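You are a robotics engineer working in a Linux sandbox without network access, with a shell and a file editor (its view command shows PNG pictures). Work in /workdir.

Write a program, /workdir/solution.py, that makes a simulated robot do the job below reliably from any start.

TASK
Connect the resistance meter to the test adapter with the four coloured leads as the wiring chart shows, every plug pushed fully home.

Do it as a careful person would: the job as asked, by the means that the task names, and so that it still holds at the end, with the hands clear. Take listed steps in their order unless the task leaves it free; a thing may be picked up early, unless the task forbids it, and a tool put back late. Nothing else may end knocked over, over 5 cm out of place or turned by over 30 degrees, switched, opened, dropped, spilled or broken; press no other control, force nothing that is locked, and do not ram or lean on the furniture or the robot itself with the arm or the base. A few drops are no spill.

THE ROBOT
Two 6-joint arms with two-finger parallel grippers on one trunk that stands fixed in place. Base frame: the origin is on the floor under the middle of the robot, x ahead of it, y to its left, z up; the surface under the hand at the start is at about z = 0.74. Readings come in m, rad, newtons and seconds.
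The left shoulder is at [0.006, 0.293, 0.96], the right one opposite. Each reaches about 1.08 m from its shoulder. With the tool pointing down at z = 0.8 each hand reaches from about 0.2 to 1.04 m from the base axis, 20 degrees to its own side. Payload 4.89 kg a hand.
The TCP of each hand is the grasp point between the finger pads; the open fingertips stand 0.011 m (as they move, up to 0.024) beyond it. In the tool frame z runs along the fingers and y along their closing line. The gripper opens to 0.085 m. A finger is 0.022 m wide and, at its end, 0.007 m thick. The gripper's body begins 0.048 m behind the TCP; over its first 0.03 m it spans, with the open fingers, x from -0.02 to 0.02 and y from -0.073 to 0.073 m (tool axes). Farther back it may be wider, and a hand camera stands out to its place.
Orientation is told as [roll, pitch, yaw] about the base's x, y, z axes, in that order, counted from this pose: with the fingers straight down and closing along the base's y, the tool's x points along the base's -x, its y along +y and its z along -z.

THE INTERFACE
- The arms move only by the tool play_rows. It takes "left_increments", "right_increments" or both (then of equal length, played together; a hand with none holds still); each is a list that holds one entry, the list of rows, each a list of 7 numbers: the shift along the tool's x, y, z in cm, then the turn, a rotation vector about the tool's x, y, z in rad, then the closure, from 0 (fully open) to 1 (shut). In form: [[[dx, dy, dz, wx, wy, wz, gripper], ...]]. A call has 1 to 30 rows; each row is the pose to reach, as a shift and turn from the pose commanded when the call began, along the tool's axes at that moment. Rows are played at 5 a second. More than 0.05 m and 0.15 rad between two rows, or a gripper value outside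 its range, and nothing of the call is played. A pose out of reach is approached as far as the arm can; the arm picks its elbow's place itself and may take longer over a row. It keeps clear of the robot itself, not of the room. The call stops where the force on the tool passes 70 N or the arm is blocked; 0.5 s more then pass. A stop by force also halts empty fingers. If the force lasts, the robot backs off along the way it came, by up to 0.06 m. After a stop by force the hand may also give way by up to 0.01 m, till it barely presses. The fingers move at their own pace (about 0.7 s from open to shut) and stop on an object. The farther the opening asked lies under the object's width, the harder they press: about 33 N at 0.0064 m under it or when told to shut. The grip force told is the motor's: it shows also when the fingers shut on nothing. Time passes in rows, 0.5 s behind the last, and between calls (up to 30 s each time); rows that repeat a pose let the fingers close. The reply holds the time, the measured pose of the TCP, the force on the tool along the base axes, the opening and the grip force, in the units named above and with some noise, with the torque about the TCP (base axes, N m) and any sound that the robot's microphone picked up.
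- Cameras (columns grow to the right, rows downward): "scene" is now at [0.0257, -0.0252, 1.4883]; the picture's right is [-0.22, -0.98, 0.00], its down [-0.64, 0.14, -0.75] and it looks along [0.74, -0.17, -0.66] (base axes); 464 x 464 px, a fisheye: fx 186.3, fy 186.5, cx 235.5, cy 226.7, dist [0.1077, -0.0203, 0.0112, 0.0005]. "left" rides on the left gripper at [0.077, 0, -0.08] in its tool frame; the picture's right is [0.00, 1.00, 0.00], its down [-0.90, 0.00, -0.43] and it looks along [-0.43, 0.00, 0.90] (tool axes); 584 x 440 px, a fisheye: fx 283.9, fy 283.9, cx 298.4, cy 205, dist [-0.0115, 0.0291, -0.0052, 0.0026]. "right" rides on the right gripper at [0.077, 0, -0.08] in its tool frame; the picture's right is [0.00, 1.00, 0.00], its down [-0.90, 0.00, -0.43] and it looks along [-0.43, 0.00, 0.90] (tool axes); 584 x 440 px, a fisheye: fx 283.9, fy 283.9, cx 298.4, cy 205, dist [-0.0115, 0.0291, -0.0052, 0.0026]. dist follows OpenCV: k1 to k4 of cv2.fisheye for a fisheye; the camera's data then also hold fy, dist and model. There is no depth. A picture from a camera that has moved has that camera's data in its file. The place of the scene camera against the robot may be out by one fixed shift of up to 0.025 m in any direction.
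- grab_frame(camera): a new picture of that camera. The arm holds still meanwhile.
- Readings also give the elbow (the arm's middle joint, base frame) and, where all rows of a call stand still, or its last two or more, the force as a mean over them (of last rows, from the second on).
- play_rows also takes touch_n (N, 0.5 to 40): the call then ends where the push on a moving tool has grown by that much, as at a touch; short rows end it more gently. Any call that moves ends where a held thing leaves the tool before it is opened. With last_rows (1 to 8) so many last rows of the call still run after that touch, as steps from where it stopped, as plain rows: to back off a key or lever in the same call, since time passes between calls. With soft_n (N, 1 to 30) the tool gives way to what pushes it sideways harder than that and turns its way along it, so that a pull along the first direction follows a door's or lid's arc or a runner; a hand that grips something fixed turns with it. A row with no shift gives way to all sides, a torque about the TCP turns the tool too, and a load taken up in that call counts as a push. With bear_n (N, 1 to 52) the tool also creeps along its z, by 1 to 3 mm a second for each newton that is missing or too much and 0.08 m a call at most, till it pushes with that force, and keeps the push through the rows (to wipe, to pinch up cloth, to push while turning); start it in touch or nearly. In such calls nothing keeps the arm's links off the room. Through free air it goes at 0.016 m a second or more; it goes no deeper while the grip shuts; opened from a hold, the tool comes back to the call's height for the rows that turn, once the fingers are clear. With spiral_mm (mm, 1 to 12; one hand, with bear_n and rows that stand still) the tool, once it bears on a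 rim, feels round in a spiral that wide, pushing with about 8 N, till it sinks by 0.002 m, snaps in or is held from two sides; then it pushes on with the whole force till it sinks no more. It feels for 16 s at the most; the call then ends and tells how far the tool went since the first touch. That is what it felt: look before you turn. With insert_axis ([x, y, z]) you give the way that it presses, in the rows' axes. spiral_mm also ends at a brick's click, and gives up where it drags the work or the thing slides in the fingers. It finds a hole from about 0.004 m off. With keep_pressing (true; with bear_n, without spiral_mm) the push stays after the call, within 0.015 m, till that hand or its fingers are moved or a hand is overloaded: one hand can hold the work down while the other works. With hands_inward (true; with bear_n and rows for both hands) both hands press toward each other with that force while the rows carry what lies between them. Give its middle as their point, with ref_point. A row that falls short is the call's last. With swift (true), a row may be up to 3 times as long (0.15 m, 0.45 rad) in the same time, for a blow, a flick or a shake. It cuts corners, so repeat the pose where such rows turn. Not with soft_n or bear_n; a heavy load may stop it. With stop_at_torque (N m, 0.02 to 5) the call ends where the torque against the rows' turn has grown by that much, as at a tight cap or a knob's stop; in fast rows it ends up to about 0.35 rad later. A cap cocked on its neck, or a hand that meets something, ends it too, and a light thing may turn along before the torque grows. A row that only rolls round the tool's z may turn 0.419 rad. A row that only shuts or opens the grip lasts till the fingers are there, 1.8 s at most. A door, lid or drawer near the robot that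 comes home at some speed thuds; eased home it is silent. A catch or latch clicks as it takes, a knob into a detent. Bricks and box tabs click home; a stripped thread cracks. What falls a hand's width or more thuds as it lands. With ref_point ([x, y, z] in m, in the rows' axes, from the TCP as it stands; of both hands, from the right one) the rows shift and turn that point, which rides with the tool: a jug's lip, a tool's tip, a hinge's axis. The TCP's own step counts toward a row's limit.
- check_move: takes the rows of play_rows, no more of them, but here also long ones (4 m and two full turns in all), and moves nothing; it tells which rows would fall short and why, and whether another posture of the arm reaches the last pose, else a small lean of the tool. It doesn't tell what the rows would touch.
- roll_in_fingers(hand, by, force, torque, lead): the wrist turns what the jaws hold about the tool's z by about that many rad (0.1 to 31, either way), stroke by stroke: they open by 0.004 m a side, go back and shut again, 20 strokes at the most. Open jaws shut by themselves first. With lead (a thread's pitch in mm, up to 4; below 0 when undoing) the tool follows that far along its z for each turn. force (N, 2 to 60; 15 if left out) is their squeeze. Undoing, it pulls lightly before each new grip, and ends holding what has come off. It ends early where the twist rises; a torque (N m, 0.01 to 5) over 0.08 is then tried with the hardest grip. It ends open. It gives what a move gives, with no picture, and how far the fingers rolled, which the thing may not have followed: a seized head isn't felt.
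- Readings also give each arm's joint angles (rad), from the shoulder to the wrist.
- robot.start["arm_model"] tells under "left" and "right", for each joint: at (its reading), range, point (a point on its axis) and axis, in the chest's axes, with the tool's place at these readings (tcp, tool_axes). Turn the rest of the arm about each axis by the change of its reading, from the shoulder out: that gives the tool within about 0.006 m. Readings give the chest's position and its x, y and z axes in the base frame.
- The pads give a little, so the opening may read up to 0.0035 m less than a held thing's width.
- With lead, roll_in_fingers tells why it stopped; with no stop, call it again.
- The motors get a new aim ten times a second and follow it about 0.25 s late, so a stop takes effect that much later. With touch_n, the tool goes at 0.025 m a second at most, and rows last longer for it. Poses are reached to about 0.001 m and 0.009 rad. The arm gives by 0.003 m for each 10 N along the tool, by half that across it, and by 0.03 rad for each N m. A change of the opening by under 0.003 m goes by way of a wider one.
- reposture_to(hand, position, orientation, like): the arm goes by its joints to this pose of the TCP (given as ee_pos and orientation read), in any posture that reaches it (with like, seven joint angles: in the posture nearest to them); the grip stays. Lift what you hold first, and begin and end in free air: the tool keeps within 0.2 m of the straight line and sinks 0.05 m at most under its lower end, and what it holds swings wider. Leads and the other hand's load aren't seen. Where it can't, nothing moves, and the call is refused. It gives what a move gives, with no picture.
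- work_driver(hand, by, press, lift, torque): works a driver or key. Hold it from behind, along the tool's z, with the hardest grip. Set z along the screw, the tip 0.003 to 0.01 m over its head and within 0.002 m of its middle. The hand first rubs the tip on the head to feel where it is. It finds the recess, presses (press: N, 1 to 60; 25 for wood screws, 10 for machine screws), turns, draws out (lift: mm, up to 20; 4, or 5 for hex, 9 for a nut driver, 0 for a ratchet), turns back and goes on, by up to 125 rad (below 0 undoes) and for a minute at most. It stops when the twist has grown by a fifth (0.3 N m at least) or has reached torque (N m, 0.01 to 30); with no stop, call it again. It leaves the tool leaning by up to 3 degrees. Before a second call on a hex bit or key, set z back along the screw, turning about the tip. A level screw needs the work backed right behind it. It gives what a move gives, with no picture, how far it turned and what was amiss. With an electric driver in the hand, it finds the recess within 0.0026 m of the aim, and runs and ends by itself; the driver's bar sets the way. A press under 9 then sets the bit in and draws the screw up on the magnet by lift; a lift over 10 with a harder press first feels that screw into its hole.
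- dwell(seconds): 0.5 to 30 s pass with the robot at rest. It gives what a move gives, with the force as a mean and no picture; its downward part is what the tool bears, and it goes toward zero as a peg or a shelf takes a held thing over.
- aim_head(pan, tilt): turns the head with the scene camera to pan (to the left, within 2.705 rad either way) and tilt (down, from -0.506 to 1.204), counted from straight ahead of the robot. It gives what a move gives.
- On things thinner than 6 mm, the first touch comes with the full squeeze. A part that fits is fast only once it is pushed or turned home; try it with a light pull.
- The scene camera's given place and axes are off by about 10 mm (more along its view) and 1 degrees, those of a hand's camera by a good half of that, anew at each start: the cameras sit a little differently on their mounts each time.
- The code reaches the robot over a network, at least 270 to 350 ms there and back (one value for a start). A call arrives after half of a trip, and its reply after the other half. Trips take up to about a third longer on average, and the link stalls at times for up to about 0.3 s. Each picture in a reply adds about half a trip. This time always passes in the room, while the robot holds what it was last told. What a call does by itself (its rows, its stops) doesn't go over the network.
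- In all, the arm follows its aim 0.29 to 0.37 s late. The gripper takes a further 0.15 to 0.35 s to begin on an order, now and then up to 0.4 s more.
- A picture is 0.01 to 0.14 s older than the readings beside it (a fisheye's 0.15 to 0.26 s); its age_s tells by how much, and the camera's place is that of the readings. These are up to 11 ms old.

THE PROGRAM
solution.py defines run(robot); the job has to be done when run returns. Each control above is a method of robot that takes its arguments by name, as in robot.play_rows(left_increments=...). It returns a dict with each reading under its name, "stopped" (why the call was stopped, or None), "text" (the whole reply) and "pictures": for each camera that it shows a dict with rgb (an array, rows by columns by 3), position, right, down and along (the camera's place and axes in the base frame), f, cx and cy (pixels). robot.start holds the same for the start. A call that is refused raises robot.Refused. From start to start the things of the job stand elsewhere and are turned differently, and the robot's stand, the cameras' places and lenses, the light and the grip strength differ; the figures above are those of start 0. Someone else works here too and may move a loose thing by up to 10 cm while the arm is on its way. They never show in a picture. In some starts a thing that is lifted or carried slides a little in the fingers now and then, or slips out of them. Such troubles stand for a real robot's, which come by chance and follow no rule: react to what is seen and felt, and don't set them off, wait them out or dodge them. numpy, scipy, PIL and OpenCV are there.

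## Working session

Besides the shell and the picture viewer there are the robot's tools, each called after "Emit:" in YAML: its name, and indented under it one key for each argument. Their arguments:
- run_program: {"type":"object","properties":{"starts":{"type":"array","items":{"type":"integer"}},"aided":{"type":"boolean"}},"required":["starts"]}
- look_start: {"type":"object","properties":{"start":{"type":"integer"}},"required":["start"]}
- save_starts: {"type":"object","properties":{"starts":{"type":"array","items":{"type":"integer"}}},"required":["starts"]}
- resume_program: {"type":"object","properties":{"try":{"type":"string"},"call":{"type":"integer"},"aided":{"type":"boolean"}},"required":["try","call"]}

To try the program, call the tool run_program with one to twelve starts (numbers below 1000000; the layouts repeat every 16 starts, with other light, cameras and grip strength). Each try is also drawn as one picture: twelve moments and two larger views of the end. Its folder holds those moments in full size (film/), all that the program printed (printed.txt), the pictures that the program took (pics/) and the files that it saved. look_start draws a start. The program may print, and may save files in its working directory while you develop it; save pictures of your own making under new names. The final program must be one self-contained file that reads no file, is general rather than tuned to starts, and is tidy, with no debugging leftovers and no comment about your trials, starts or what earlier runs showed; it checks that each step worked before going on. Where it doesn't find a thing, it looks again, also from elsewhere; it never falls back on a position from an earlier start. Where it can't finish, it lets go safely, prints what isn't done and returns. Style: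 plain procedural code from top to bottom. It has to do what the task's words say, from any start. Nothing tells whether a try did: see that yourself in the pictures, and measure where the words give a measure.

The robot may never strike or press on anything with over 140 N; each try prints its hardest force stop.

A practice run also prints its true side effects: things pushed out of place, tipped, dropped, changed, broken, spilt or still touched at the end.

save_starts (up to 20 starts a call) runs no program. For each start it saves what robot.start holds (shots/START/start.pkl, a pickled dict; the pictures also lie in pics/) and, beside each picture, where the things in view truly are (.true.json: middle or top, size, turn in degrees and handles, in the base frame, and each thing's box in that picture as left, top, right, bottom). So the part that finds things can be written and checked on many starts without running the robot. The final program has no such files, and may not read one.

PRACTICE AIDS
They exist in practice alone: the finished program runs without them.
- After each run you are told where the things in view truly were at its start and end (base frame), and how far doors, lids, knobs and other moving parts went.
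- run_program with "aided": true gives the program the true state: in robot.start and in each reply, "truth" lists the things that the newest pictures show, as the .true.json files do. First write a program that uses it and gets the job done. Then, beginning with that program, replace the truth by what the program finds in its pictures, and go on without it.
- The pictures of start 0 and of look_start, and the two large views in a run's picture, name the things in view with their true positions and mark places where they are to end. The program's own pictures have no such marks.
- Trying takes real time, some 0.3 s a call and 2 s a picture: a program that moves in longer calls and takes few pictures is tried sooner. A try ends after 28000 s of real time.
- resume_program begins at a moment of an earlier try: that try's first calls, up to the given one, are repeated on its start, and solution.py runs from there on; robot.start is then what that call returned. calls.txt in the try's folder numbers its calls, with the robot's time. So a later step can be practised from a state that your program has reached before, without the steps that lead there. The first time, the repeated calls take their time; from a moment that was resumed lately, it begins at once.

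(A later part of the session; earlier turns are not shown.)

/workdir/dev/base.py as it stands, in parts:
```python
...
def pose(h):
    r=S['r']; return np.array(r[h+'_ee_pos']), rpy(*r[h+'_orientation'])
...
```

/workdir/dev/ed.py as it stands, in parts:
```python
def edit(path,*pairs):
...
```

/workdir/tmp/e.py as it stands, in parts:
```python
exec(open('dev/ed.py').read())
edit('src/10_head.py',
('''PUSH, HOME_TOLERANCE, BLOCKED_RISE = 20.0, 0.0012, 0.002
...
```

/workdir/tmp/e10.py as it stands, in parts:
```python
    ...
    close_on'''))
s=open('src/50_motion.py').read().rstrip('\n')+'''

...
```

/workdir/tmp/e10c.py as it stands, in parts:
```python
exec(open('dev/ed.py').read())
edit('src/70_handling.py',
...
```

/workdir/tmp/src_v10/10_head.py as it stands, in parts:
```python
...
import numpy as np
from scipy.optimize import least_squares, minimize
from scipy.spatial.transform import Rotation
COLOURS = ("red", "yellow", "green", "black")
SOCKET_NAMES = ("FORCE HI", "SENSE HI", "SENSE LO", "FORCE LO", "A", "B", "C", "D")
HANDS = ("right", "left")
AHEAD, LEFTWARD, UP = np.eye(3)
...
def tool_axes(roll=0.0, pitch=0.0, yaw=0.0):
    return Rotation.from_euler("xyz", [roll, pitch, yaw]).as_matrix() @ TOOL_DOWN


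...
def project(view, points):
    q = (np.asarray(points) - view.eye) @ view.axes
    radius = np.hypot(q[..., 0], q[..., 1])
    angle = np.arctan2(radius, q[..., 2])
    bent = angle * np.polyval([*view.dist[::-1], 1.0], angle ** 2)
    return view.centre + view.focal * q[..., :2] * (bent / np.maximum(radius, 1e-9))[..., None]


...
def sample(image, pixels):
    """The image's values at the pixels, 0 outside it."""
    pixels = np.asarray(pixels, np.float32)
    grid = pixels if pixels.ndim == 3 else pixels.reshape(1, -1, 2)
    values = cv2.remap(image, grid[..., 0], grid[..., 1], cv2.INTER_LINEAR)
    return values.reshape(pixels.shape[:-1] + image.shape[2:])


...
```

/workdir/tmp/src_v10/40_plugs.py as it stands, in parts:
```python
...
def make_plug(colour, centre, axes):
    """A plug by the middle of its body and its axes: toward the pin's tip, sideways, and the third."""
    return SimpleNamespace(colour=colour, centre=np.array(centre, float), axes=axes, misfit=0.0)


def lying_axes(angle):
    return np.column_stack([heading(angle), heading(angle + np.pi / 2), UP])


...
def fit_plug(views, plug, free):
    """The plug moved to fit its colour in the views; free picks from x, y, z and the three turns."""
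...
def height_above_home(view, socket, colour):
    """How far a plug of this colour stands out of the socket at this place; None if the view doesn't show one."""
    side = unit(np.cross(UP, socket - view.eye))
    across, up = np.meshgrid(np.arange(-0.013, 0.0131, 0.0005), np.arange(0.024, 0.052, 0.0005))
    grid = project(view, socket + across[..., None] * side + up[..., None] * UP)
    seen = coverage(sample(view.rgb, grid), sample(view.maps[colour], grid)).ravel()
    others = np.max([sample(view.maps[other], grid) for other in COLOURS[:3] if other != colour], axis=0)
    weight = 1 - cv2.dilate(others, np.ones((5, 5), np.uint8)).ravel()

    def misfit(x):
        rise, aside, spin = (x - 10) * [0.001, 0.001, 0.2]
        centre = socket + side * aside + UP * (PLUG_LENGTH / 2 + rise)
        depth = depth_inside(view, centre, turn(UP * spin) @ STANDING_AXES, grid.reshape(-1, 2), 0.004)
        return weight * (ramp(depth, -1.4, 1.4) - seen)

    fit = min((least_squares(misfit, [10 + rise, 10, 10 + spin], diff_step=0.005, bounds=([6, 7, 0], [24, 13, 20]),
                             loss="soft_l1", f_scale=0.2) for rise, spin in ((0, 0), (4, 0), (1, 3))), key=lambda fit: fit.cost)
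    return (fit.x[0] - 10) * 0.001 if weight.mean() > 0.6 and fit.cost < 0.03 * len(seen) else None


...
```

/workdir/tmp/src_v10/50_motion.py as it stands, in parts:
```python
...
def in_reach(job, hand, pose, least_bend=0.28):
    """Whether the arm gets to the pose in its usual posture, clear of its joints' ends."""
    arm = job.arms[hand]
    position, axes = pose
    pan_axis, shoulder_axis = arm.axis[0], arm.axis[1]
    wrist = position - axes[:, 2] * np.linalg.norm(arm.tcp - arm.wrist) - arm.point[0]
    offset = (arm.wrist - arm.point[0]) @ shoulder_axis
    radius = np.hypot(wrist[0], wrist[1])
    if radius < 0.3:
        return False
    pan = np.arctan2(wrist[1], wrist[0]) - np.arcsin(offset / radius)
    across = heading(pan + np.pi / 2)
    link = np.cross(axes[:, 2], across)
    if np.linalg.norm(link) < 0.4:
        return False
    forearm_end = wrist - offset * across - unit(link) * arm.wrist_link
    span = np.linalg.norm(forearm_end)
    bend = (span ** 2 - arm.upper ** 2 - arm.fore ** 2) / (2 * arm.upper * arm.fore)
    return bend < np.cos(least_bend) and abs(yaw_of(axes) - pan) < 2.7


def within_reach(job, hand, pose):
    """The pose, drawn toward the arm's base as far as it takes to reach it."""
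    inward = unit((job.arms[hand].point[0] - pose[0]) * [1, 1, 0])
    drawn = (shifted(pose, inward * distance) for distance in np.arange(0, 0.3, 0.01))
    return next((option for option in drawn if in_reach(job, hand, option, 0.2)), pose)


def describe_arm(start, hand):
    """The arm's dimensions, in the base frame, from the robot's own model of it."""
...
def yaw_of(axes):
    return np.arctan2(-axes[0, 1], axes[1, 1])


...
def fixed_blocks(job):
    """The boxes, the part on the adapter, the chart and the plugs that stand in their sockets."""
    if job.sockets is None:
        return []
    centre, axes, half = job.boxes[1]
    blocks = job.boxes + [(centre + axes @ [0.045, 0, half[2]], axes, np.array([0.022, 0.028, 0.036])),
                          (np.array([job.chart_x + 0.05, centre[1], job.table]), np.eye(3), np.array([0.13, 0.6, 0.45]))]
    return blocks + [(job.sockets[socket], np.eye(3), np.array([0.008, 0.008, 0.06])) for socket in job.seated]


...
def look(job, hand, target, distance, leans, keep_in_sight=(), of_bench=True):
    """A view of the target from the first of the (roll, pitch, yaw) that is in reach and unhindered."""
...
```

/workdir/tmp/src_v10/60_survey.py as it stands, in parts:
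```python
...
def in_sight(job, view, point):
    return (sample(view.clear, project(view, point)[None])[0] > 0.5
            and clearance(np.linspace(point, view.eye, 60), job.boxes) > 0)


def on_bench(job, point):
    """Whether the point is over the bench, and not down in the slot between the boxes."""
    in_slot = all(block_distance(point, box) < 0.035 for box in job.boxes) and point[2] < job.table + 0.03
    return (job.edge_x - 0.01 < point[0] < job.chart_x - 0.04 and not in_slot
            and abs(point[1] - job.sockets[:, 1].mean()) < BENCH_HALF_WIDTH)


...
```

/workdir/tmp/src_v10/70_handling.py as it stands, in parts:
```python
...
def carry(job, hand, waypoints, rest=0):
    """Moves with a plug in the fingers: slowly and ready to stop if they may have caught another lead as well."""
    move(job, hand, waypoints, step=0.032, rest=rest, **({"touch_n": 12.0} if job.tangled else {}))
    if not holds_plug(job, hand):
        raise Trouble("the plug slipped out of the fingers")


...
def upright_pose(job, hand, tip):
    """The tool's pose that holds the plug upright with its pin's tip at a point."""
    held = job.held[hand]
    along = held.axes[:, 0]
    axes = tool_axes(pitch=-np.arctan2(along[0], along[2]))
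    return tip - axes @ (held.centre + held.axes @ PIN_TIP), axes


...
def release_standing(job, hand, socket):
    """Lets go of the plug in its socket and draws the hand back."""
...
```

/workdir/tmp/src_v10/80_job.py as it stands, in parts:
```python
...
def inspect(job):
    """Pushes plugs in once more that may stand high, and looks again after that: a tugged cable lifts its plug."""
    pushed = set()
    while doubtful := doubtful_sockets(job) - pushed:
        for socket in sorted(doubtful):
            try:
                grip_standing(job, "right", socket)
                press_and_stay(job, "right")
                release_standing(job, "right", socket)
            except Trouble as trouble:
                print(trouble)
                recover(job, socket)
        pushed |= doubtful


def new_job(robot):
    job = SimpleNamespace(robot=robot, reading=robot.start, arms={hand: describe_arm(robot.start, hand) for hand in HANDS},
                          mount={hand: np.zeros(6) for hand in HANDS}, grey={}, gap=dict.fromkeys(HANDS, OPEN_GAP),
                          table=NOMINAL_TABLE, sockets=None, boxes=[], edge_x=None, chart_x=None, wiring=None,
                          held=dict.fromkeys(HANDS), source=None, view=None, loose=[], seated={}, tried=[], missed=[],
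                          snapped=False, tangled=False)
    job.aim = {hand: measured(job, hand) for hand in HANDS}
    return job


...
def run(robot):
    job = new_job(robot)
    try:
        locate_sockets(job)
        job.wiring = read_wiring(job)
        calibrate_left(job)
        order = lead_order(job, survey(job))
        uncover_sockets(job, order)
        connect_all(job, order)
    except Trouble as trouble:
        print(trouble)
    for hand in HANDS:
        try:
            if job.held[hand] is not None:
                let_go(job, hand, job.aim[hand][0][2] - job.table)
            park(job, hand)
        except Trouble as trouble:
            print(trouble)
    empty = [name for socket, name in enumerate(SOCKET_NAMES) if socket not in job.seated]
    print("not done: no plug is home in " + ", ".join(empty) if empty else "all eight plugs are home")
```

```bash
cd /workdir && cat > tmp/e10e.py <<'EOF'
exec(open('dev/ed.py').read())
edit('src/10_head.py',('from scipy.optimize import least_squares, minimize','from scipy.optimize import least_squares'))
edit('src/50_motion.py',('''    pan_axis, shoulder_axis = arm.axis[0], arm.axis[1]
''',''),('@ shoulder_axis','@ arm.axis[1]'))
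EOF
python3 tmp/e10e.py; grep -n "shoulder_axis\|minimize" src/*.py; awk 'length>120{print FILENAME":"FNR": "$0}' src/*.py
```

```text
src/40_plugs.py:55:             pixels = np.round(project(view, plug.centre)) + np.mgrid[-half:half:stride, -half:half:stride].reshape(2, -1).T
src/40_plugs.py:96:         shifts = [0 * long] + ([] if len(points) < 1000 else [short * 0.008, -short * 0.008, long * 0.016, -long * 0.016])
src/40_plugs.py:100:                 fits = [fit_plug([view], make_plug(colour, centre, lying_axes(angle + half)), [0, 1, 5]) for half in (0, np.pi)]
src/40_plugs.py:131:     inner, outer = [cv2.GaussianBlur(rgb * core[..., None], (0, 0), 2.5) / (cv2.GaussianBlur(core, (0, 0), 2.5)[..., None] + 1e-6)
src/40_plugs.py:153:                              loss="soft_l1", f_scale=0.2) for rise, spin in ((0, 0), (4, 0), (1, 3))), key=lambda fit: fit.cost)
src/40_plugs.py:198:         found += [(index, colour) for colour in COLOURS[:3] if sample(view.maps[colour] * view.clear, pixels).sum() > 30]
src/50_motion.py:66:     points += [CAMERA_AT + [x, y, z] for x in (-0.025, 0, 0.025) for y in (-0.025, 0, 0.025) for z in (-0.04, -0.015, 0.012)]
src/50_motion.py:102:                           (np.array([job.chart_x + 0.05, centre[1], job.table]), np.eye(3), np.array([0.13, 0.6, 0.45]))]
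src/50_motion.py:187:     return within_reach(job, hand, (np.append(pose[0][:2], max(pose[0][2], job.table + 0.21)), tool_axes(yaw=yaw_of(pose[1]))))
src/50_motion.py:253:     return look(job, hand, target, distance, [(0, 0.1, 0), (0, -0.05, 0), (0, -0.05, yaw), (0, -0.25, yaw), (0, -0.5, yaw)])
src/60_survey.py:89:             return (abs(support_under(job, point) - level) < 0.003 and on_bench(job, point) and in_sight(job, view, point)
src/60_survey.py:150:         close = look(job, hand, rough.centre, 0.2, leans, corners) or look(job, hand, rough.centre, 0.27, leans, [rough.centre])
src/70_handling.py:96:     return sum(((sample(view.maps[colour], pixels) > 0.6) & shown).sum() for colour in set(colours) - {spot.colour}) * step ** 2
src/80_job.py:47:         carry(job, "right", [upright_pose(job, "right", tip) for tip in (job.sockets[near] + UP * 0.12, front + UP * 0.3)])
src/80_job.py:95:     order, left = [], sorted(COLOURS, key=lambda colour: np.linalg.norm(np.subtract(*job.sockets[list(job.wiring[colour])])))
src/80_job.py:128:             rises = [height_above_home(view, job.sockets[socket], job.seated[socket]) for view in views if view is not None]
src/80_job.py:150:     job = SimpleNamespace(robot=robot, reading=robot.start, arms={hand: describe_arm(robot.start, hand) for hand in HANDS},
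```

```bash
cd /workdir && cat > tmp/e10f.py <<'EOF'
exec(open('dev/ed.py').read())
edit('src/40_plugs.py',
('''            pixels = np.round(project(view, plug.centre)) + np.mgrid[-half:half:stride, -half:half:stride].reshape(2, -1).T
''','''            square = np.mgrid[-half:half:stride, -half:half:stride].reshape(2, -1).T
            pixels = np.round(project(view, plug.centre)) + square
'''),
('''        shifts = [0 * long] + ([] if len(points) < 1000 else [short * 0.008, -short * 0.008, long * 0.016, -long * 0.016])
        for shift in shifts:
''','''        shifts = [0 * long, short * 0.008, -short * 0.008, long * 0.016, -long * 0.016]
        for shift in shifts[:1] if len(points) < 1000 else shifts:
'''),
('''                fits = [fit_plug([view], make_plug(colour, centre, lying_axes(angle + half)), [0, 1, 5]) for half in (0, np.pi)]
''','''                fits = [fit_plug([view], make_plug(colour, centre, lying_axes(angle + half)), [0, 1, 5])
                        for half in (0, np.pi)]
'''),
('''    inner, outer = [cv2.GaussianBlur(rgb * core[..., None], (0, 0), 2.5) / (cv2.GaussianBlur(core, (0, 0), 2.5)[..., None] + 1e-6)
''','''    inner, outer = [cv2.GaussianBlur(rgb * core[..., None], (0, 0), 2.5)
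                    / (cv2.GaussianBlur(core, (0, 0), 2.5)[..., None] + 1e-6)
'''),
('''    fit = min((least_squares(misfit, [10 + rise, 10, 10 + spin], diff_step=0.005, bounds=([6, 7, 0], [24, 13, 20]),
                             loss="soft_l1", f_scale=0.2) for rise, spin in ((0, 0), (4, 0), (1, 3))), key=lambda fit: fit.cost)
''','''    fits = [least_squares(misfit, [10 + rise, 10, 10 + spin], diff_step=0.005, bounds=([6, 7, 0], [24, 13, 20]),
                          loss="soft_l1", f_scale=0.2) for rise, spin in ((0, 0), (4, 0), (1, 3))]
    fit = min(fits, key=lambda fit: fit.cost)
'''),
('''        found += [(index, colour) for colour in COLOURS[:3] if sample(view.maps[colour] * view.clear, pixels).sum() > 30]
''','''        found += [(index, colour) for colour in COLOURS[:3]
                  if sample(view.maps[colour] * view.clear, pixels).sum() > 30]
'''))
edit('src/50_motion.py',
('''for y in (-0.025, 0, 0.025) for z in (-0.04, -0.015, 0.012)]''','''for y in (-0.025, 0, 0.025)
               for z in (-0.04, -0.015, 0.012)]'''),
('''    blocks = job.boxes + [(centre + axes @ [0.045, 0, half[2]], axes, np.array([0.022, 0.028, 0.036])),
                          (np.array([job.chart_x + 0.05, centre[1], job.table]), np.eye(3), np.array([0.13, 0.6, 0.45]))]
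    return blocks + [(job.sockets[socket], np.eye(3), np.array([0.008, 0.008, 0.06])) for socket in job.seated]
''','''    part = centre + axes @ [0.045, 0, half[2]], axes, np.array([0.022, 0.028, 0.036])
    chart = np.array([job.chart_x + 0.05, centre[1], job.table]), np.eye(3), np.array([0.13, 0.6, 0.45])
    plugs = [(job.sockets[socket], np.eye(3), np.array([0.008, 0.008, 0.06])) for socket in job.seated]
    return job.boxes + [part, chart] + plugs
'''),
('''    return within_reach(job, hand, (np.append(pose[0][:2], max(pose[0][2], job.table + 0.21)), tool_axes(yaw=yaw_of(pose[1]))))
''','''    position = np.append(pose[0][:2], max(pose[0][2], job.table + 0.21))
    return within_reach(job, hand, (position, tool_axes(yaw=yaw_of(pose[1]))))
'''),
('''    return look(job, hand, target, distance, [(0, 0.1, 0), (0, -0.05, 0), (0, -0.05, yaw), (0, -0.25, yaw), (0, -0.5, yaw)])
''','''    leans = [(0, 0.1, 0), (0, -0.05, 0), (0, -0.05, yaw), (0, -0.25, yaw), (0, -0.5, yaw)]
    return look(job, hand, target, distance, leans)
'''))
edit('src/60_survey.py',
(''' < 0.003 and on_bench(job, point) and in_sight(job, view, point)
''',''' < 0.003
                    and on_bench(job, point) and in_sight(job, view, point)
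'''),
('''        close = look(job, hand, rough.centre, 0.2, leans, corners) or look(job, hand, rough.centre, 0.27, leans, [rough.centre])
''','''        close = (look(job, hand, rough.centre, 0.2, leans, corners)
                 or look(job, hand, rough.centre, 0.27, leans, [rough.centre]))
'''))
edit('src/70_handling.py',
('''    return sum(((sample(view.maps[colour], pixels) > 0.6) & shown).sum() for colour in set(colours) - {spot.colour}) * step ** 2
''','''    others = set(colours) - {spot.colour}
    return sum(((sample(view.maps[colour], pixels) > 0.6) & shown).sum() for colour in others) * step ** 2
'''))
edit('src/80_job.py',
('''        carry(job, "right", [upright_pose(job, "right", tip) for tip in (job.sockets[near] + UP * 0.12, front + UP * 0.3)])
''','''        tips = job.sockets[near] + UP * 0.12, front + UP * 0.3
        carry(job, "right", [upright_pose(job, "right", tip) for tip in tips])
'''),
('''    order, left = [], sorted(COLOURS, key=lambda colour: np.linalg.norm(np.subtract(*job.sockets[list(job.wiring[colour])])))
''','''    spans = {colour: np.linalg.norm(np.subtract(*job.sockets[list(job.wiring[colour])])) for colour in COLOURS}
    order, left = [], sorted(COLOURS, key=spans.get)
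'''),
('''            rises = [height_above_home(view, job.sockets[socket], job.seated[socket]) for view in views if view is not None]
            if not any(''','''            rises = (height_above_home(view, job.sockets[socket], job.seated[socket])
                     for view in views if view is not None)
            if not any('''),
('''    job = SimpleNamespace(robot=robot, reading=robot.start, arms={hand: describe_arm(robot.start, hand) for hand in HANDS},
''','''    job = SimpleNamespace(robot=robot, reading=robot.start,
                          arms={hand: describe_arm(robot.start, hand) for hand in HANDS},
'''))
EOF
python3 tmp/e10f.py; awk 'length>120{print FILENAME":"FNR": "$0}' src/*.py; python3 tmp/hh.py runs/023_start82 56; rm -rf tmp/src_v10; cp -r src tmp/src_v10; ./build.sh final
```

```text
56 inspect 0r:-4.0 1y:-0.5 2g:-3.9 3b:-0.8 4y:0.1 5b:1.4 6r:1.2 7g:1.7
1624 solution.py
```

Emit:
run_program:
  starts: [100,101,102,103,104,105,106,107,108,109,110,111]

```text
start 100: the program ran to its end; ended at 697 s after 304 calls; force stops 0; side effects: none; picture: runs/031_start100/film.png
truly, at the start (base frame, m): red lead middle [0.986, -0.6, 0.743]; red plug middle [0.839, -0.565, 0.747], turned -92.0 degrees; red plug middle [0.837, -0.623, 0.747], turned -92.0 degrees; yellow lead middle [0.937, 0.105, 0.743]; yellow plug middle [0.793, 0.15, 0.747], turned -96.0 degrees; yellow plug middle [0.786, 0.092, 0.747], turned -96.0 degrees; green lead middle [0.802, -0.626, 0.742]; green plug middle [0.683, -0.555, 0.747], turned -61.0 degrees; green plug middle [0.711, -0.605, 0.747], turned -61.0 degrees; black lead middle [0.893, -0.015, 0.742]; black plug middle [0.76, 0.043, 0.747], turned -112.0 degrees; black plug middle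 [0.738, -0.011, 0.747], turned -112.0 degrees
truly, at the end (base frame, m): red lead middle [0.881, -0.267, 0.842]; red plug middle [0.805, -0.099, 0.809], turned -91.0 degrees; red plug middle [0.805, -0.417, 0.799], turned -90.0 degrees; yellow lead middle [0.886, -0.225, 0.823]; yellow plug middle [0.805, -0.143, 0.808], turned -90.0 degrees; yellow plug middle [0.805, -0.329, 0.799], turned 0.0 degrees; green lead middle [0.829, -0.343, 0.847]; green plug middle [0.805, -0.187, 0.809], turned -90.0 degrees; green plug middle [0.805, -0.461, 0.799], turned -89.0 degrees; black lead middle [0.878, -0.301, 0.808]; black plug middle [0.805, -0.231, 0.809], turned -90.0 degrees; black plug middle [0.805, -0.373, 0.799], turned 0.0 degrees
black plug is in FORCE LO
black plug is in B
yellow plug is in SENSE HI
yellow plug is in A
green plug is in D
green plug is in SENSE LO
red plug is in C
red plug is in FORCE HI
all eight plugs are home

start 101: the program ran to its end; ended at 859 s after 346 calls; force stops 0; side effects: none; picture: runs/031_start101/film.png
truly, at the start (base frame, m): red lead middle [0.814, -0.499, 0.742]; red plug middle [0.667, -0.449, 0.747], turned -89.0 degrees; red plug middle [0.669, -0.507, 0.747], turned -89.0 degrees; yellow lead middle [0.954, 0.127, 0.743]; yellow plug middle [0.822, 0.201, 0.747], turned -108.0 degrees; yellow plug middle [0.804, 0.146, 0.747], turned -108.0 degrees; green lead middle [0.869, -0.662, 0.743]; green plug middle [0.719, -0.638, 0.747], turned -88.0 degrees; green plug middle [0.721, -0.695, 0.747], turned -88.0 degrees; black lead middle [0.917, 0.024, 0.743]; black plug middle [0.768, 0.052, 0.747], turned -87.0 degrees; black plug middle [0.771, -0.006, 0.747], turned -87.0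 degrees
truly, at the end (base frame, m): red lead middle [0.84, -0.211, 0.846]; red plug middle [0.805, -0.049, 0.808], turned -180.0 degrees; red plug middle [0.805, -0.367, 0.799], turned -89.0 degrees; yellow lead middle [0.79, -0.181, 0.806]; yellow plug middle [0.805, -0.093, 0.809], turned -89.0 degrees; yellow plug middle [0.805, -0.279, 0.799], turned -89.0 degrees; green lead middle [0.858, -0.268, 0.823]; green plug middle [0.805, -0.137, 0.809], turned -90.0 degrees; green plug middle [0.805, -0.411, 0.799], turned -89.0 degrees; black lead middle [0.815, -0.208, 0.805]; black plug middle [0.805, -0.181, 0.809], turned -89.0 degrees; black plug middle [0.805, -0.323, 0.799], turned 0.0 degrees
black plug is in FORCE LO
the black plug doesn't go home in B
black plug is in B
yellow plug is in SENSE HI
yellow plug is in A
green plug is in D
green plug is in SENSE LO
red plug is in C
red plug is in FORCE HI
all eight plugs are home

start 102: the program ran to its end; ended at 755 s after 343 calls; force stops 0; side effects: none; picture: runs/031_start102/film.png
truly, at the start (base frame, m): red lead middle [0.852, -0.646, 0.743]; red plug middle [0.741, -0.542, 0.747], turned -123.0 degrees; red plug middle [0.712, -0.592, 0.747], turned -123.0 degrees; yellow lead middle [0.977, 0.126, 0.743]; yellow plug middle [0.857, 0.218, 0.747], turned -116.0 degrees; yellow plug middle [0.831, 0.166, 0.747], turned -116.0 degrees; green lead middle [0.916, -0.757, 0.743]; green plug middle [0.812, -0.645, 0.747], turned -124.0 degrees; green plug middle [0.779, -0.694, 0.747], turned -126.0 degrees; black lead middle [0.975, -0.049, 0.743]; black plug middle [0.866, 0.056, 0.747], turned -123.0 degrees; black plug middle [0.834, 0.008, 0.747], turned -123.0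 degrees
truly, at the end (base frame, m): red lead middle [0.84, -0.255, 0.841]; red plug middle [0.805, -0.099, 0.809], turned 179.0 degrees; red plug middle [0.805, -0.417, 0.799], turned -91.0 degrees; yellow lead middle [0.776, -0.223, 0.803]; yellow plug middle [0.805, -0.143, 0.809], turned -90.0 degrees; yellow plug middle [0.805, -0.329, 0.799], turned -90.0 degrees; green lead middle [0.875, -0.34, 0.812]; green plug middle [0.805, -0.187, 0.809], turned -91.0 degrees; green plug middle [0.805, -0.461, 0.799], turned -91.0 degrees; black lead middle [0.767, -0.303, 0.802]; black plug middle [0.805, -0.231, 0.809], turned -90.0 degrees; black plug middle [0.805, -0.373, 0.799], turned -90.0 degrees
black plug is in FORCE LO
black plug is in B
yellow plug is in SENSE HI
yellow plug is in A
green plug is in D
green plug is in SENSE LO
red plug is in C
red plug is in FORCE HI
all eight plugs are home

start 103: the program ran to its end; ended at 1095 s after 451 calls; force stops 0; side effects: none; picture: runs/031_start103/film.png
truly, at the start (base frame, m): red lead middle [0.802, -0.519, 0.742]; red plug middle [0.683, -0.423, 0.747], turned -86.0 degrees; red plug middle [0.687, -0.481, 0.747], turned -86.0 degrees; yellow lead middle [0.968, 0.225, 0.743]; yellow plug middle [0.82, 0.191, 0.747], turned -66.0 degrees; yellow plug middle [0.844, 0.138, 0.747], turned -66.0 degrees; green lead middle [0.925, -0.733, 0.743]; green plug middle [0.787, -0.671, 0.747], turned -103.0 degrees; green plug middle [0.774, -0.727, 0.747], turned -103.0 degrees; black lead middle [0.818, -0.032, 0.742]; black plug middle [0.699, -0.008, 0.747], turned -124.0 degrees; black plug middle [0.666, -0.056, 0.747], turned -124.0 degrees
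truly, at the end (base frame, m): red lead middle [0.78, -0.28, 0.832]; red plug middle [0.805, -0.099, 0.809], turned -138.0 degrees; red plug middle [0.805, -0.417, 0.799], turned -90.0 degrees; yellow lead middle [0.782, -0.24, 0.809]; yellow plug middle [0.805, -0.143, 0.809], turned -90.0 degrees; yellow plug middle [0.805, -0.329, 0.799], turned -88.0 degrees; green lead middle [0.805, -0.331, 0.814]; green plug middle [0.805, -0.187, 0.809], turned -90.0 degrees; green plug middle [0.805, -0.461, 0.799], turned -90.0 degrees; black lead middle [0.776, -0.265, 0.795]; black plug middle [0.805, -0.231, 0.809], turned -89.0 degrees; black plug middle [0.805, -0.373, 0.799], turned -89.0 degrees
black plug is in FORCE LO
black plug is in B
yellow plug is in SENSE HI
yellow plug is in A
green plug is in D
green plug is in SENSE LO
red plug is in C
the red plug doesn't go home in FORCE HI
the red plug doesn't go home in FORCE HI
red plug is in FORCE HI
all eight plugs are home

start 104: the program ran to its end; ended at 888 s after 351 calls; force stops 0; side effects: none; picture: runs/031_start104/film.png
truly, at the start (base frame, m): red lead middle [0.882, -0.605, 0.743]; red plug middle [0.749, -0.533, 0.747], turned -107.0 degrees; red plug middle [0.732, -0.589, 0.747], turned -107.0 degrees; yellow lead middle [0.842, 0.083, 0.743]; yellow plug middle [0.738, 0.193, 0.747], turned -126.0 degrees; yellow plug middle [0.704, 0.146, 0.747], turned -126.0 degrees; green lead middle [0.828, -0.744, 0.743]; green plug middle [0.687, -0.688, 0.747], turned -101.0 degrees; green plug middle [0.677, -0.745, 0.747], turned -101.0 degrees; black lead middle [0.823, -0.027, 0.744]; black plug middle [0.707, -0.075, 0.747], turned -83.0 degrees; black plug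 middle [0.714, -0.133, 0.747], turned -83.0 degrees
truly, at the end (base frame, m): red lead middle [0.839, -0.255, 0.841]; red plug middle [0.805, -0.099, 0.809], turned 180.0 degrees; red plug middle [0.805, -0.417, 0.799], turned -90.0 degrees; yellow lead middle [0.788, -0.203, 0.812]; yellow plug middle [0.805, -0.143, 0.809], turned -90.0 degrees; yellow plug middle [0.805, -0.329, 0.799], turned 0.0 degrees; green lead middle [0.859, -0.318, 0.821]; green plug middle [0.805, -0.187, 0.809], turned -90.0 degrees; green plug middle [0.805, -0.461, 0.799], turned -90.0 degrees; black lead middle [0.85, -0.313, 0.813]; black plug middle [0.805, -0.231, 0.809], turned -89.0 degrees; black plug middle [0.805, -0.373, 0.799], turned 90.0 degrees
black plug is in FORCE LO
the black plug doesn't go home in B
black plug is in B
yellow plug is in SENSE HI
yellow plug is in A
green plug is in D
green plug is in SENSE LO
red plug is in C
red plug is in FORCE HI
all eight plugs are home

start 105: the program ran to its end; ended at 821 s after 345 calls; force stops 0; side effects: none; picture: runs/031_start105/film.png
truly, at the start (base frame, m): red lead middle [0.839, -0.493, 0.768]; red plug middle [0.706, -0.494, 0.747], turned -87.0 degrees; red plug middle [0.709, -0.552, 0.747], turned -87.0 degrees; yellow lead middle [0.983, 0.202, 0.743]; yellow plug middle [0.831, 0.209, 0.747], turned -82.0 degrees; yellow plug middle [0.84, 0.152, 0.747], turned -82.0 degrees; green lead middle [0.879, -0.673, 0.743]; green plug middle [0.733, -0.714, 0.747], turned -63.0 degrees; green plug middle [0.759, -0.766, 0.747], turned -63.0 degrees; black lead middle [0.968, 0.096, 0.743]; black plug middle [0.818, 0.073, 0.747], turned -70.0 degrees; black plug middle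 [0.837, 0.018, 0.747], turned -70.0 degrees
truly, at the end (base frame, m): red lead middle [0.808, -0.276, 0.815]; red plug middle [0.805, -0.099, 0.809], turned -91.0 degrees; red plug middle [0.805, -0.417, 0.799], turned -90.0 degrees; yellow lead middle [0.777, -0.225, 0.803]; yellow plug middle [0.805, -0.143, 0.809], turned -90.0 degrees; yellow plug middle [0.805, -0.329, 0.799], turned -89.0 degrees; green lead middle [0.847, -0.317, 0.827]; green plug middle [0.805, -0.187, 0.808], turned -90.0 degrees; green plug middle [0.805, -0.461, 0.799], turned -90.0 degrees; black lead middle [0.77, -0.302, 0.803]; black plug middle [0.805, -0.231, 0.809], turned -89.0 degrees; black plug middle [0.805, -0.373, 0.799], turned -90.0 degrees
black plug is in FORCE LO
black plug is in B
yellow plug is in SENSE HI
yellow plug is in A
red plug is in C
red plug is in FORCE HI
green plug is in D
green plug is in SENSE LO
a cable keeps the fingers from the plug in B
all eight plugs are home

start 106: the program ran to its end; ended at 682 s after 297 calls; force stops 0; side effects: none; picture: runs/031_start106/film.png
truly, at the start (base frame, m): red lead middle [0.772, -0.364, 0.762]; red plug middle [0.706, -0.465, 0.747], turned -53.0 degrees; red plug middle [0.741, -0.512, 0.747], turned -53.0 degrees; yellow lead middle [0.834, 0.128, 0.742]; yellow plug middle [0.697, 0.181, 0.747], turned -108.0 degrees; yellow plug middle [0.679, 0.125, 0.747], turned -108.0 degrees; green lead middle [0.839, -0.661, 0.743]; green plug middle [0.702, -0.596, 0.747], turned -104.0 degrees; green plug middle [0.687, -0.653, 0.747], turned -104.0 degrees; black lead middle [0.941, -0.032, 0.743]; black plug middle [0.821, 0.06, 0.747], turned -116.0 degrees; black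 plug middle [0.795, 0.008, 0.747], turned -116.0 degrees
truly, at the end (base frame, m): red lead middle [0.809, -0.233, 0.848]; red plug middle [0.805, -0.099, 0.809], turned -90.0 degrees; red plug middle [0.805, -0.417, 0.799], turned -90.0 degrees; yellow lead middle [0.881, -0.224, 0.818]; yellow plug middle [0.805, -0.143, 0.809], turned -90.0 degrees; yellow plug middle [0.805, -0.329, 0.799], turned -91.0 degrees; green lead middle [0.861, -0.323, 0.835]; green plug middle [0.805, -0.187, 0.809], turned -179.0 degrees; green plug middle [0.805, -0.461, 0.799], turned -90.0 degrees; black lead middle [0.882, -0.311, 0.81]; black plug middle [0.805, -0.231, 0.809], turned -90.0 degrees; black plug middle [0.805, -0.373, 0.799], turned 0.0 degrees
black plug is in FORCE LO
black plug is in B
yellow plug is in SENSE HI
yellow plug is in A
green plug is in D
green plug is in SENSE LO
red plug is in C
red plug is in FORCE HI
all eight plugs are home

start 107: the program ran to its end; ended at 842 s after 339 calls; force stops 0; side effects: none; picture: runs/031_start107/film.png
truly, at the start (base frame, m): red lead middle [0.864, -0.645, 0.744]; red plug middle [0.766, -0.538, 0.747], turned -129.0 degrees; red plug middle [0.717, -0.581, 0.747], turned -121.0 degrees; yellow lead middle [0.996, 0.24, 0.743]; yellow plug middle [0.847, 0.212, 0.747], turned -68.0 degrees; yellow plug middle [0.869, 0.158, 0.747], turned -68.0 degrees; green lead middle [0.806, -0.664, 0.744]; green plug middle [0.651, -0.669, 0.747], turned -72.0 degrees; green plug middle [0.672, -0.724, 0.747], turned -83.0 degrees; black lead middle [0.851, 0.034, 0.743]; black plug middle [0.706, -0.01, 0.747], turned -62.0 degrees; black plug middle [0.733, -0.062, 0.747],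 turned -62.0 degrees
truly, at the end (base frame, m): red lead middle [0.805, -0.293, 0.851]; red plug middle [0.805, -0.417, 0.799], turned -90.0 degrees; red plug middle [0.805, -0.1, 0.809], turned 179.0 degrees; yellow lead middle [0.77, -0.227, 0.8]; yellow plug middle [0.805, -0.143, 0.809], turned -90.0 degrees; yellow plug middle [0.805, -0.329, 0.799], turned -90.0 degrees; green lead middle [0.802, -0.313, 0.832]; green plug middle [0.805, -0.187, 0.809], turned -180.0 degrees; green plug middle [0.805, -0.46, 0.799], turned -90.0 degrees; black lead middle [0.883, -0.311, 0.809]; black plug middle [0.805, -0.231, 0.809], turned -89.0 degrees; black plug middle [0.805, -0.373, 0.799], turned 1.0 degrees
black plug is in FORCE LO
black plug is in B
yellow plug is in SENSE HI
yellow plug is in A
green plug is in D
green plug is in SENSE LO
red plug is in C
red plug is in FORCE HI
all eight plugs are home

start 108: the program ran to its end; ended at 710 s after 305 calls; force stops 0; side effects: none; picture: runs/031_start108/film.png
truly, at the start (base frame, m): red lead middle [0.841, -0.532, 0.743]; red plug middle [0.722, -0.453, 0.747], turned -65.0 degrees; red plug middle [0.747, -0.506, 0.747], turned -66.0 degrees; yellow lead middle [0.89, 0.112, 0.743]; yellow plug middle [0.757, 0.184, 0.747], turned -108.0 degrees; yellow plug middle [0.739, 0.13, 0.747], turned -105.0 degrees; green lead middle [0.916, -0.702, 0.743]; green plug middle [0.764, -0.699, 0.747], turned -80.0 degrees; green plug middle [0.774, -0.756, 0.747], turned -80.0 degrees; black lead middle [0.871, 0.056, 0.743]; black plug middle [0.732, -0.006, 0.747], turned -54.0 degrees; black plug middle [0.766, -0.053, 0.747], turned -58.0 degrees
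truly, at the end (base frame, m): red lead middle [0.793, -0.305, 0.829]; red plug middle [0.805, -0.099, 0.809], turned -89.0 degrees; red plug middle [0.805, -0.417, 0.799], turned -90.0 degrees; yellow lead middle [0.81, -0.196, 0.823]; yellow plug middle [0.805, -0.143, 0.809], turned -89.0 degrees; yellow plug middle [0.805, -0.329, 0.799], turned 1.0 degrees; green lead middle [0.787, -0.32, 0.813]; green plug middle [0.805, -0.187, 0.809], turned -89.0 degrees; green plug middle [0.805, -0.461, 0.799], turned -90.0 degrees; black lead middle [0.815, -0.304, 0.812]; black plug middle [0.805, -0.231, 0.809], turned -89.0 degrees; black plug middle [0.805, -0.373, 0.799], turned 0.0 degrees
black plug is in FORCE LO
black plug is in B
yellow plug is in SENSE HI
yellow plug is in A
green plug is in D
green plug is in SENSE LO
red plug is in C
red plug is in FORCE HI
all eight plugs are home

start 109: the program ran to its end; ended at 1051 s after 380 calls; force stops 0; side effects: none; picture: runs/031_start109/film.png
truly, at the start (base frame, m): red lead middle [0.874, -0.559, 0.743]; red plug middle [0.728, -0.517, 0.747], turned -95.0 degrees; red plug middle [0.723, -0.575, 0.747], turned -95.0 degrees; yellow lead middle [0.977, 0.223, 0.743]; yellow plug middle [0.833, 0.178, 0.747], turned -62.0 degrees; yellow plug middle [0.86, 0.127, 0.747], turned -62.0 degrees; green lead middle [0.816, -0.717, 0.743]; green plug middle [0.67, -0.676, 0.747], turned -95.0 degrees; green plug middle [0.665, -0.734, 0.747], turned -95.0 degrees; black lead middle [0.869, -0.027, 0.743]; black plug middle [0.773, -0.029, 0.747], turned -128.0 degrees; black plug middle [0.737, -0.074, 0.747], turned -128.0 degrees
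truly, at the end (base frame, m): red lead middle [0.841, -0.255, 0.843]; red plug middle [0.805, -0.099, 0.809], turned 180.0 degrees; red plug middle [0.805, -0.417, 0.799], turned -90.0 degrees; yellow lead middle [0.762, -0.24, 0.806]; yellow plug middle [0.805, -0.143, 0.809], turned -89.0 degrees; yellow plug middle [0.805, -0.329, 0.799], turned -90.0 degrees; green lead middle [0.856, -0.321, 0.824]; green plug middle [0.805, -0.187, 0.809], turned -180.0 degrees; green plug middle [0.805, -0.461, 0.799], turned -90.0 degrees; black lead middle [0.776, -0.271, 0.812]; black plug middle [0.805, -0.231, 0.809], turned -90.0 degrees; black plug middle [0.805, -0.373, 0.799], turned -90.0 degrees
black plug is in FORCE LO
black plug is in B
yellow plug is in SENSE HI
the yellow plug doesn't go home in A
the black lead is in the way and comes out of B for now
yellow plug is in A
black plug is in B
green plug is in D
green plug is in SENSE LO
red plug is in C
red plug is in FORCE HI
all eight plugs are home

start 110: the program ran to its end; ended at 966 s after 423 calls; force stops 0; side effects: none; picture: runs/031_start110/film.png
truly, at the start (base frame, m): red lead middle [0.87, -0.597, 0.742]; red plug middle [0.745, -0.532, 0.747], turned -121.0 degrees; red plug middle [0.715, -0.582, 0.747], turned -121.0 degrees; yellow lead middle [0.905, 0.157, 0.743]; yellow plug middle [0.755, 0.182, 0.747], turned -88.0 degrees; yellow plug middle [0.757, 0.124, 0.747], turned -88.0 degrees; green lead middle [0.938, -0.689, 0.743]; green plug middle [0.792, -0.649, 0.747], turned -94.0 degrees; green plug middle [0.788, -0.707, 0.747], turned -94.0 degrees; black lead middle [0.798, -0.028, 0.742]; black plug middle [0.675, -0.094, 0.747], turned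 -67.0 degrees; black plug middle [0.698, -0.147, 0.747], turned -67.0 degrees
truly, at the end (base frame, m): red lead middle [0.795, -0.285, 0.837]; red plug middle [0.805, -0.099, 0.809], turned -90.0 degrees; red plug middle [0.805, -0.417, 0.799], turned -90.0 degrees; yellow lead middle [0.797, -0.27, 0.817]; yellow plug middle [0.805, -0.143, 0.809], turned -89.0 degrees; yellow plug middle [0.805, -0.329, 0.799], turned 180.0 degrees; green lead middle [0.876, -0.331, 0.831]; green plug middle [0.805, -0.187, 0.809], turned -90.0 degrees; green plug middle [0.805, -0.461, 0.799], turned -89.0 degrees; black lead middle [0.773, -0.255, 0.803]; black plug middle [0.805, -0.231, 0.809], turned -90.0 degrees; black plug middle [0.805, -0.373, 0.799], turned 1.0 degrees
black plug is in FORCE LO
black plug is in B
yellow plug is in SENSE HI
the yellow plug doesn't go home in A
the black lead is in the way and comes out of B for now
yellow plug is in A
black plug is in B
green plug is in D
green plug is in SENSE LO
red plug is in C
red plug is in FORCE HI
all eight plugs are home

start 111: the program ran to its end; ended at 769 s after 304 calls; force stops 0; side effects: none; picture: runs/031_start111/film.png
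truly, at the start (base frame, m): red lead middle [0.798, -0.605, 0.744]; red plug middle [0.657, -0.556, 0.747], turned -99.0 degrees; red plug middle [0.648, -0.613, 0.747], turned -99.0 degrees; yellow lead middle [0.81, 0.025, 0.743]; yellow plug middle [0.668, 0.08, 0.747], turned -100.0 degrees; yellow plug middle [0.658, 0.023, 0.747], turned -100.0 degrees; green lead middle [0.932, -0.549, 0.743]; green plug middle [0.783, -0.577, 0.747], turned -68.0 degrees; green plug middle [0.805, -0.631, 0.747], turned -68.0 degrees; black lead middle [0.974, 0.106, 0.743]; black plug middle [0.837, 0.041, 0.747], turned -53.0 degrees; black plug middle [0.872, -0.006, 0.747], turned -53.0 degrees
truly, at the end (base frame, m): red lead middle [0.807, -0.284, 0.821]; red plug middle [0.805, -0.099, 0.808], turned 180.0 degrees; red plug middle [0.805, -0.417, 0.799], turned -90.0 degrees; yellow lead middle [0.775, -0.238, 0.811]; yellow plug middle [0.805, -0.143, 0.809], turned -90.0 degrees; yellow plug middle [0.805, -0.329, 0.798], turned -90.0 degrees; green lead middle [0.849, -0.321, 0.832]; green plug middle [0.805, -0.187, 0.809], turned -180.0 degrees; green plug middle [0.805, -0.461, 0.799], turned -90.0 degrees; black lead middle [0.765, -0.303, 0.799]; black plug middle [0.805, -0.231, 0.809], turned -89.0 degrees; black plug middle [0.805, -0.373, 0.799], turned -90.0 degrees
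black plug is in FORCE LO
black plug is in B
yellow plug is in SENSE HI
the yellow plug doesn't go home in A
yellow plug is in A
red plug is in C
red plug is in FORCE HI
green plug is in D
green plug is in SENSE LO
all eight plugs are home
```

```bash
cd /workdir && ls runs/031_start105/pics | tail -4 && python3 - <<'EOF'
import glob,cv2,numpy as np
ims=[]
for s in range(100,112):
    P=sorted(glob.glob(f'runs/031_start{s}/pics/*_right.png'),key=lambda p:int(p.split('/')[-1].split('_')[0]))
    pair=[cv2.imread(p)[10:230,110:490] for p in (P[-6],P[-2])]
    im=np.hstack(pair[::-1]); im=cv2.rotate(im,cv2.ROTATE_180).copy(); cv2.putText(im,str(s),(5,20),0,0.7,(0,255,255),2); ims.append(im)
cv2.imwrite('tmp/ends31.png',np.vstack([np.hstack(ims[k:k+2]) for k in range(0,12,2)]))
EOF
```

```text
392_right.json
392_right.png
394_right.json
394_right.png
```

View /workdir/tmp/ends31.png

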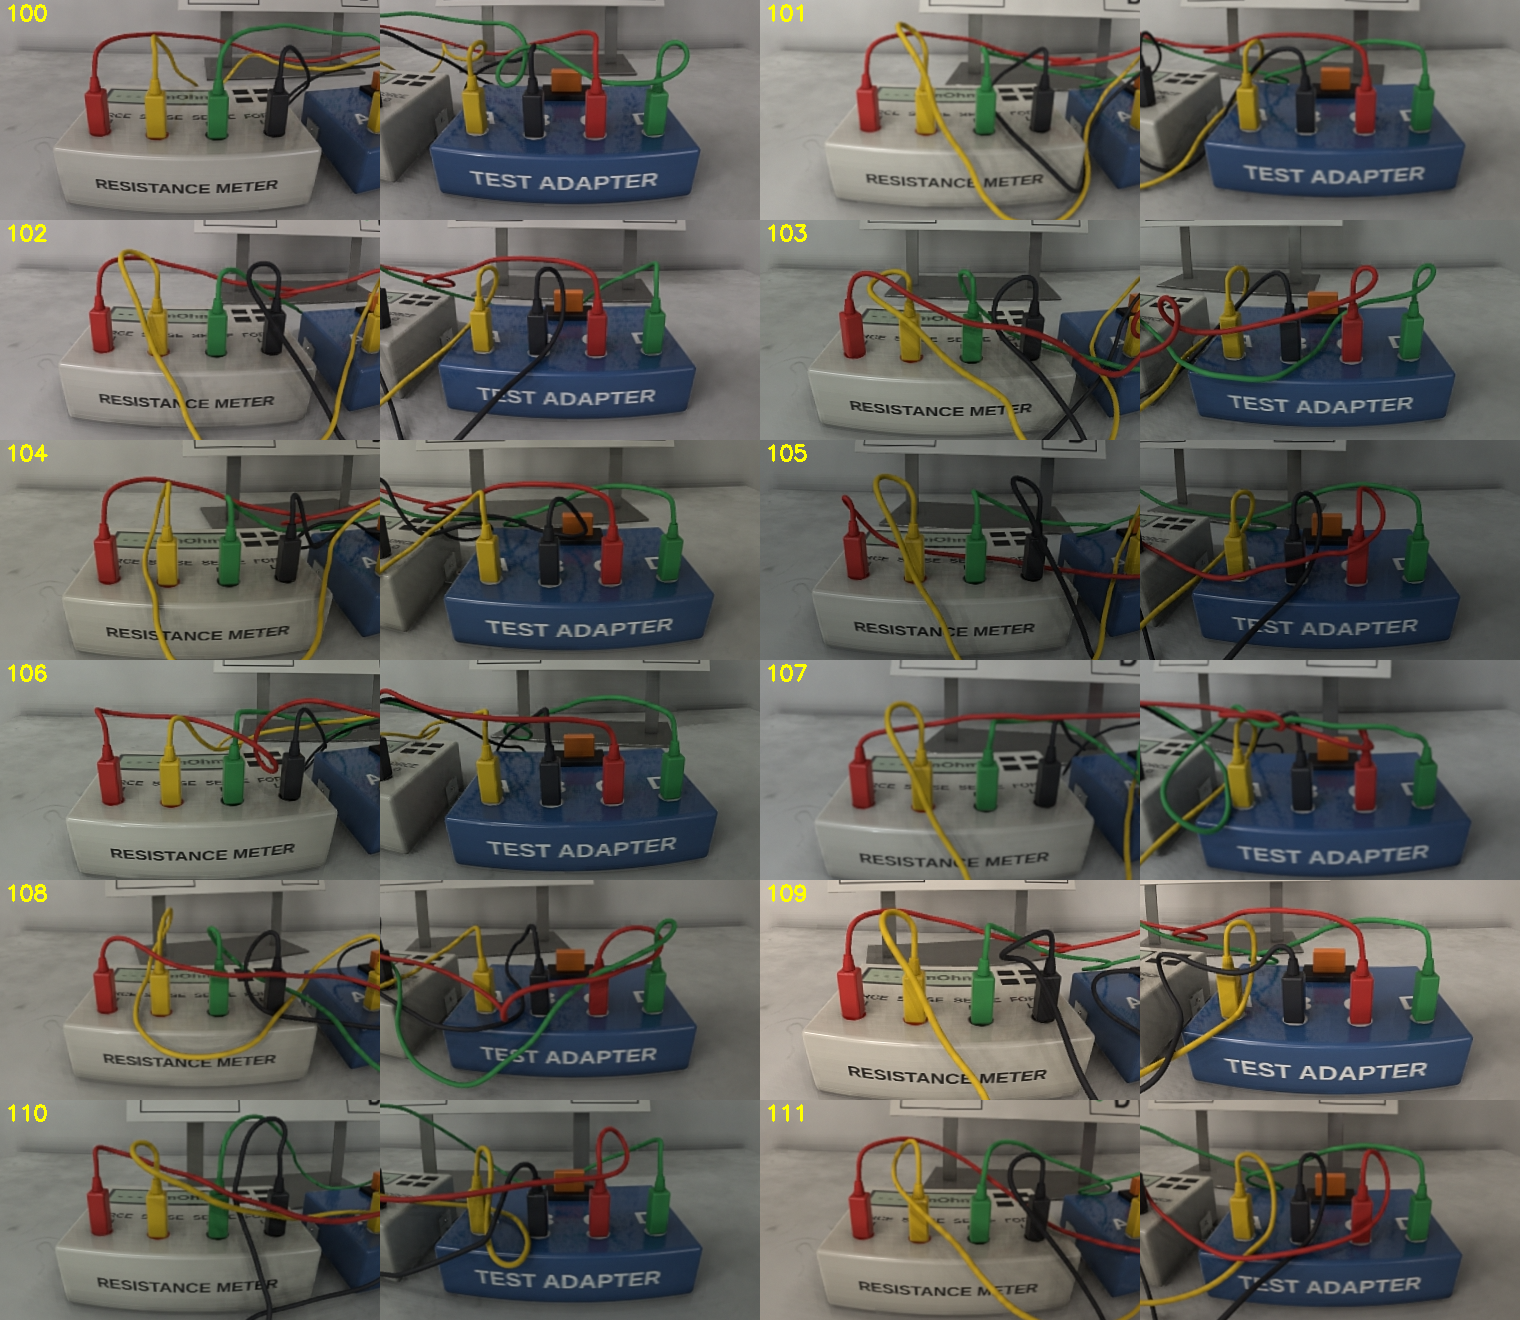

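```bash
cd /workdir && cat > tmp/e11.py <<'EOF'
exec(open('dev/ed.py').read())
edit('src/80_job.py',
('''    pushed = set()
    while''','''    pushed, job.unsure = set(), set()
    while'''),
('''                release_standing(job, "right", socket)
            except Trouble as trouble:
                print(trouble)
''','''                release_standing(job, "right", socket)
            except Trouble as trouble:
                print(trouble)
                job.unsure.add(socket)
'''),
('snapped=False, tangled=False)','unsure=set(), snapped=False, tangled=False)'),
('''    empty = [name for socket, name in enumerate(SOCKET_NAMES) if socket not in job.seated]
    print("not done: no plug is home in " + ", ".join(empty) if empty else "all eight plugs are home")''',
'''    for socket, name in enumerate(SOCKET_NAMES):
        if socket not in job.seated:
            print(f"not done: no plug is home in {name}")
        elif socket in job.unsure:
            print(f"not confirmed: the plug in {name} may not be fully home")
    if len(job.seated) == 8 and not job.unsure:
        print("all eight plugs are home")'''))
EOF
grep -q unsure src/80_job.py || python3 tmp/e11.py; diff -r tmp/src_v10 src; rm -rf tmp/src_v11; cp -r src tmp/src_v11; ./build.sh final
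```

```text
diff -r tmp/src_v10/80_job.py src/80_job.py
139c139
<     pushed = set()
---
>     pushed, job.unsure = set(), set()
147a148
>                 job.unsure.add(socket)
158c159
<                           snapped=False, tangled=False)
---
>                           unsure=set(), snapped=False, tangled=False)
193,194c194,200
<     empty = [name for socket, name in enumerate(SOCKET_NAMES) if socket not in job.seated]
<     print("not done: no plug is home in " + ", ".join(empty) if empty else "all eight plugs are home")
---
>     for socket, name in enumerate(SOCKET_NAMES):
>         if socket not in job.seated:
>             print(f"not done: no plug is home in {name}")
>         elif socket in job.unsure:
>             print(f"not confirmed: the plug in {name} may not be fully home")
>     if len(job.seated) == 8 and not job.unsure:
>         print("all eight plugs are home")
1630 solution.py
```

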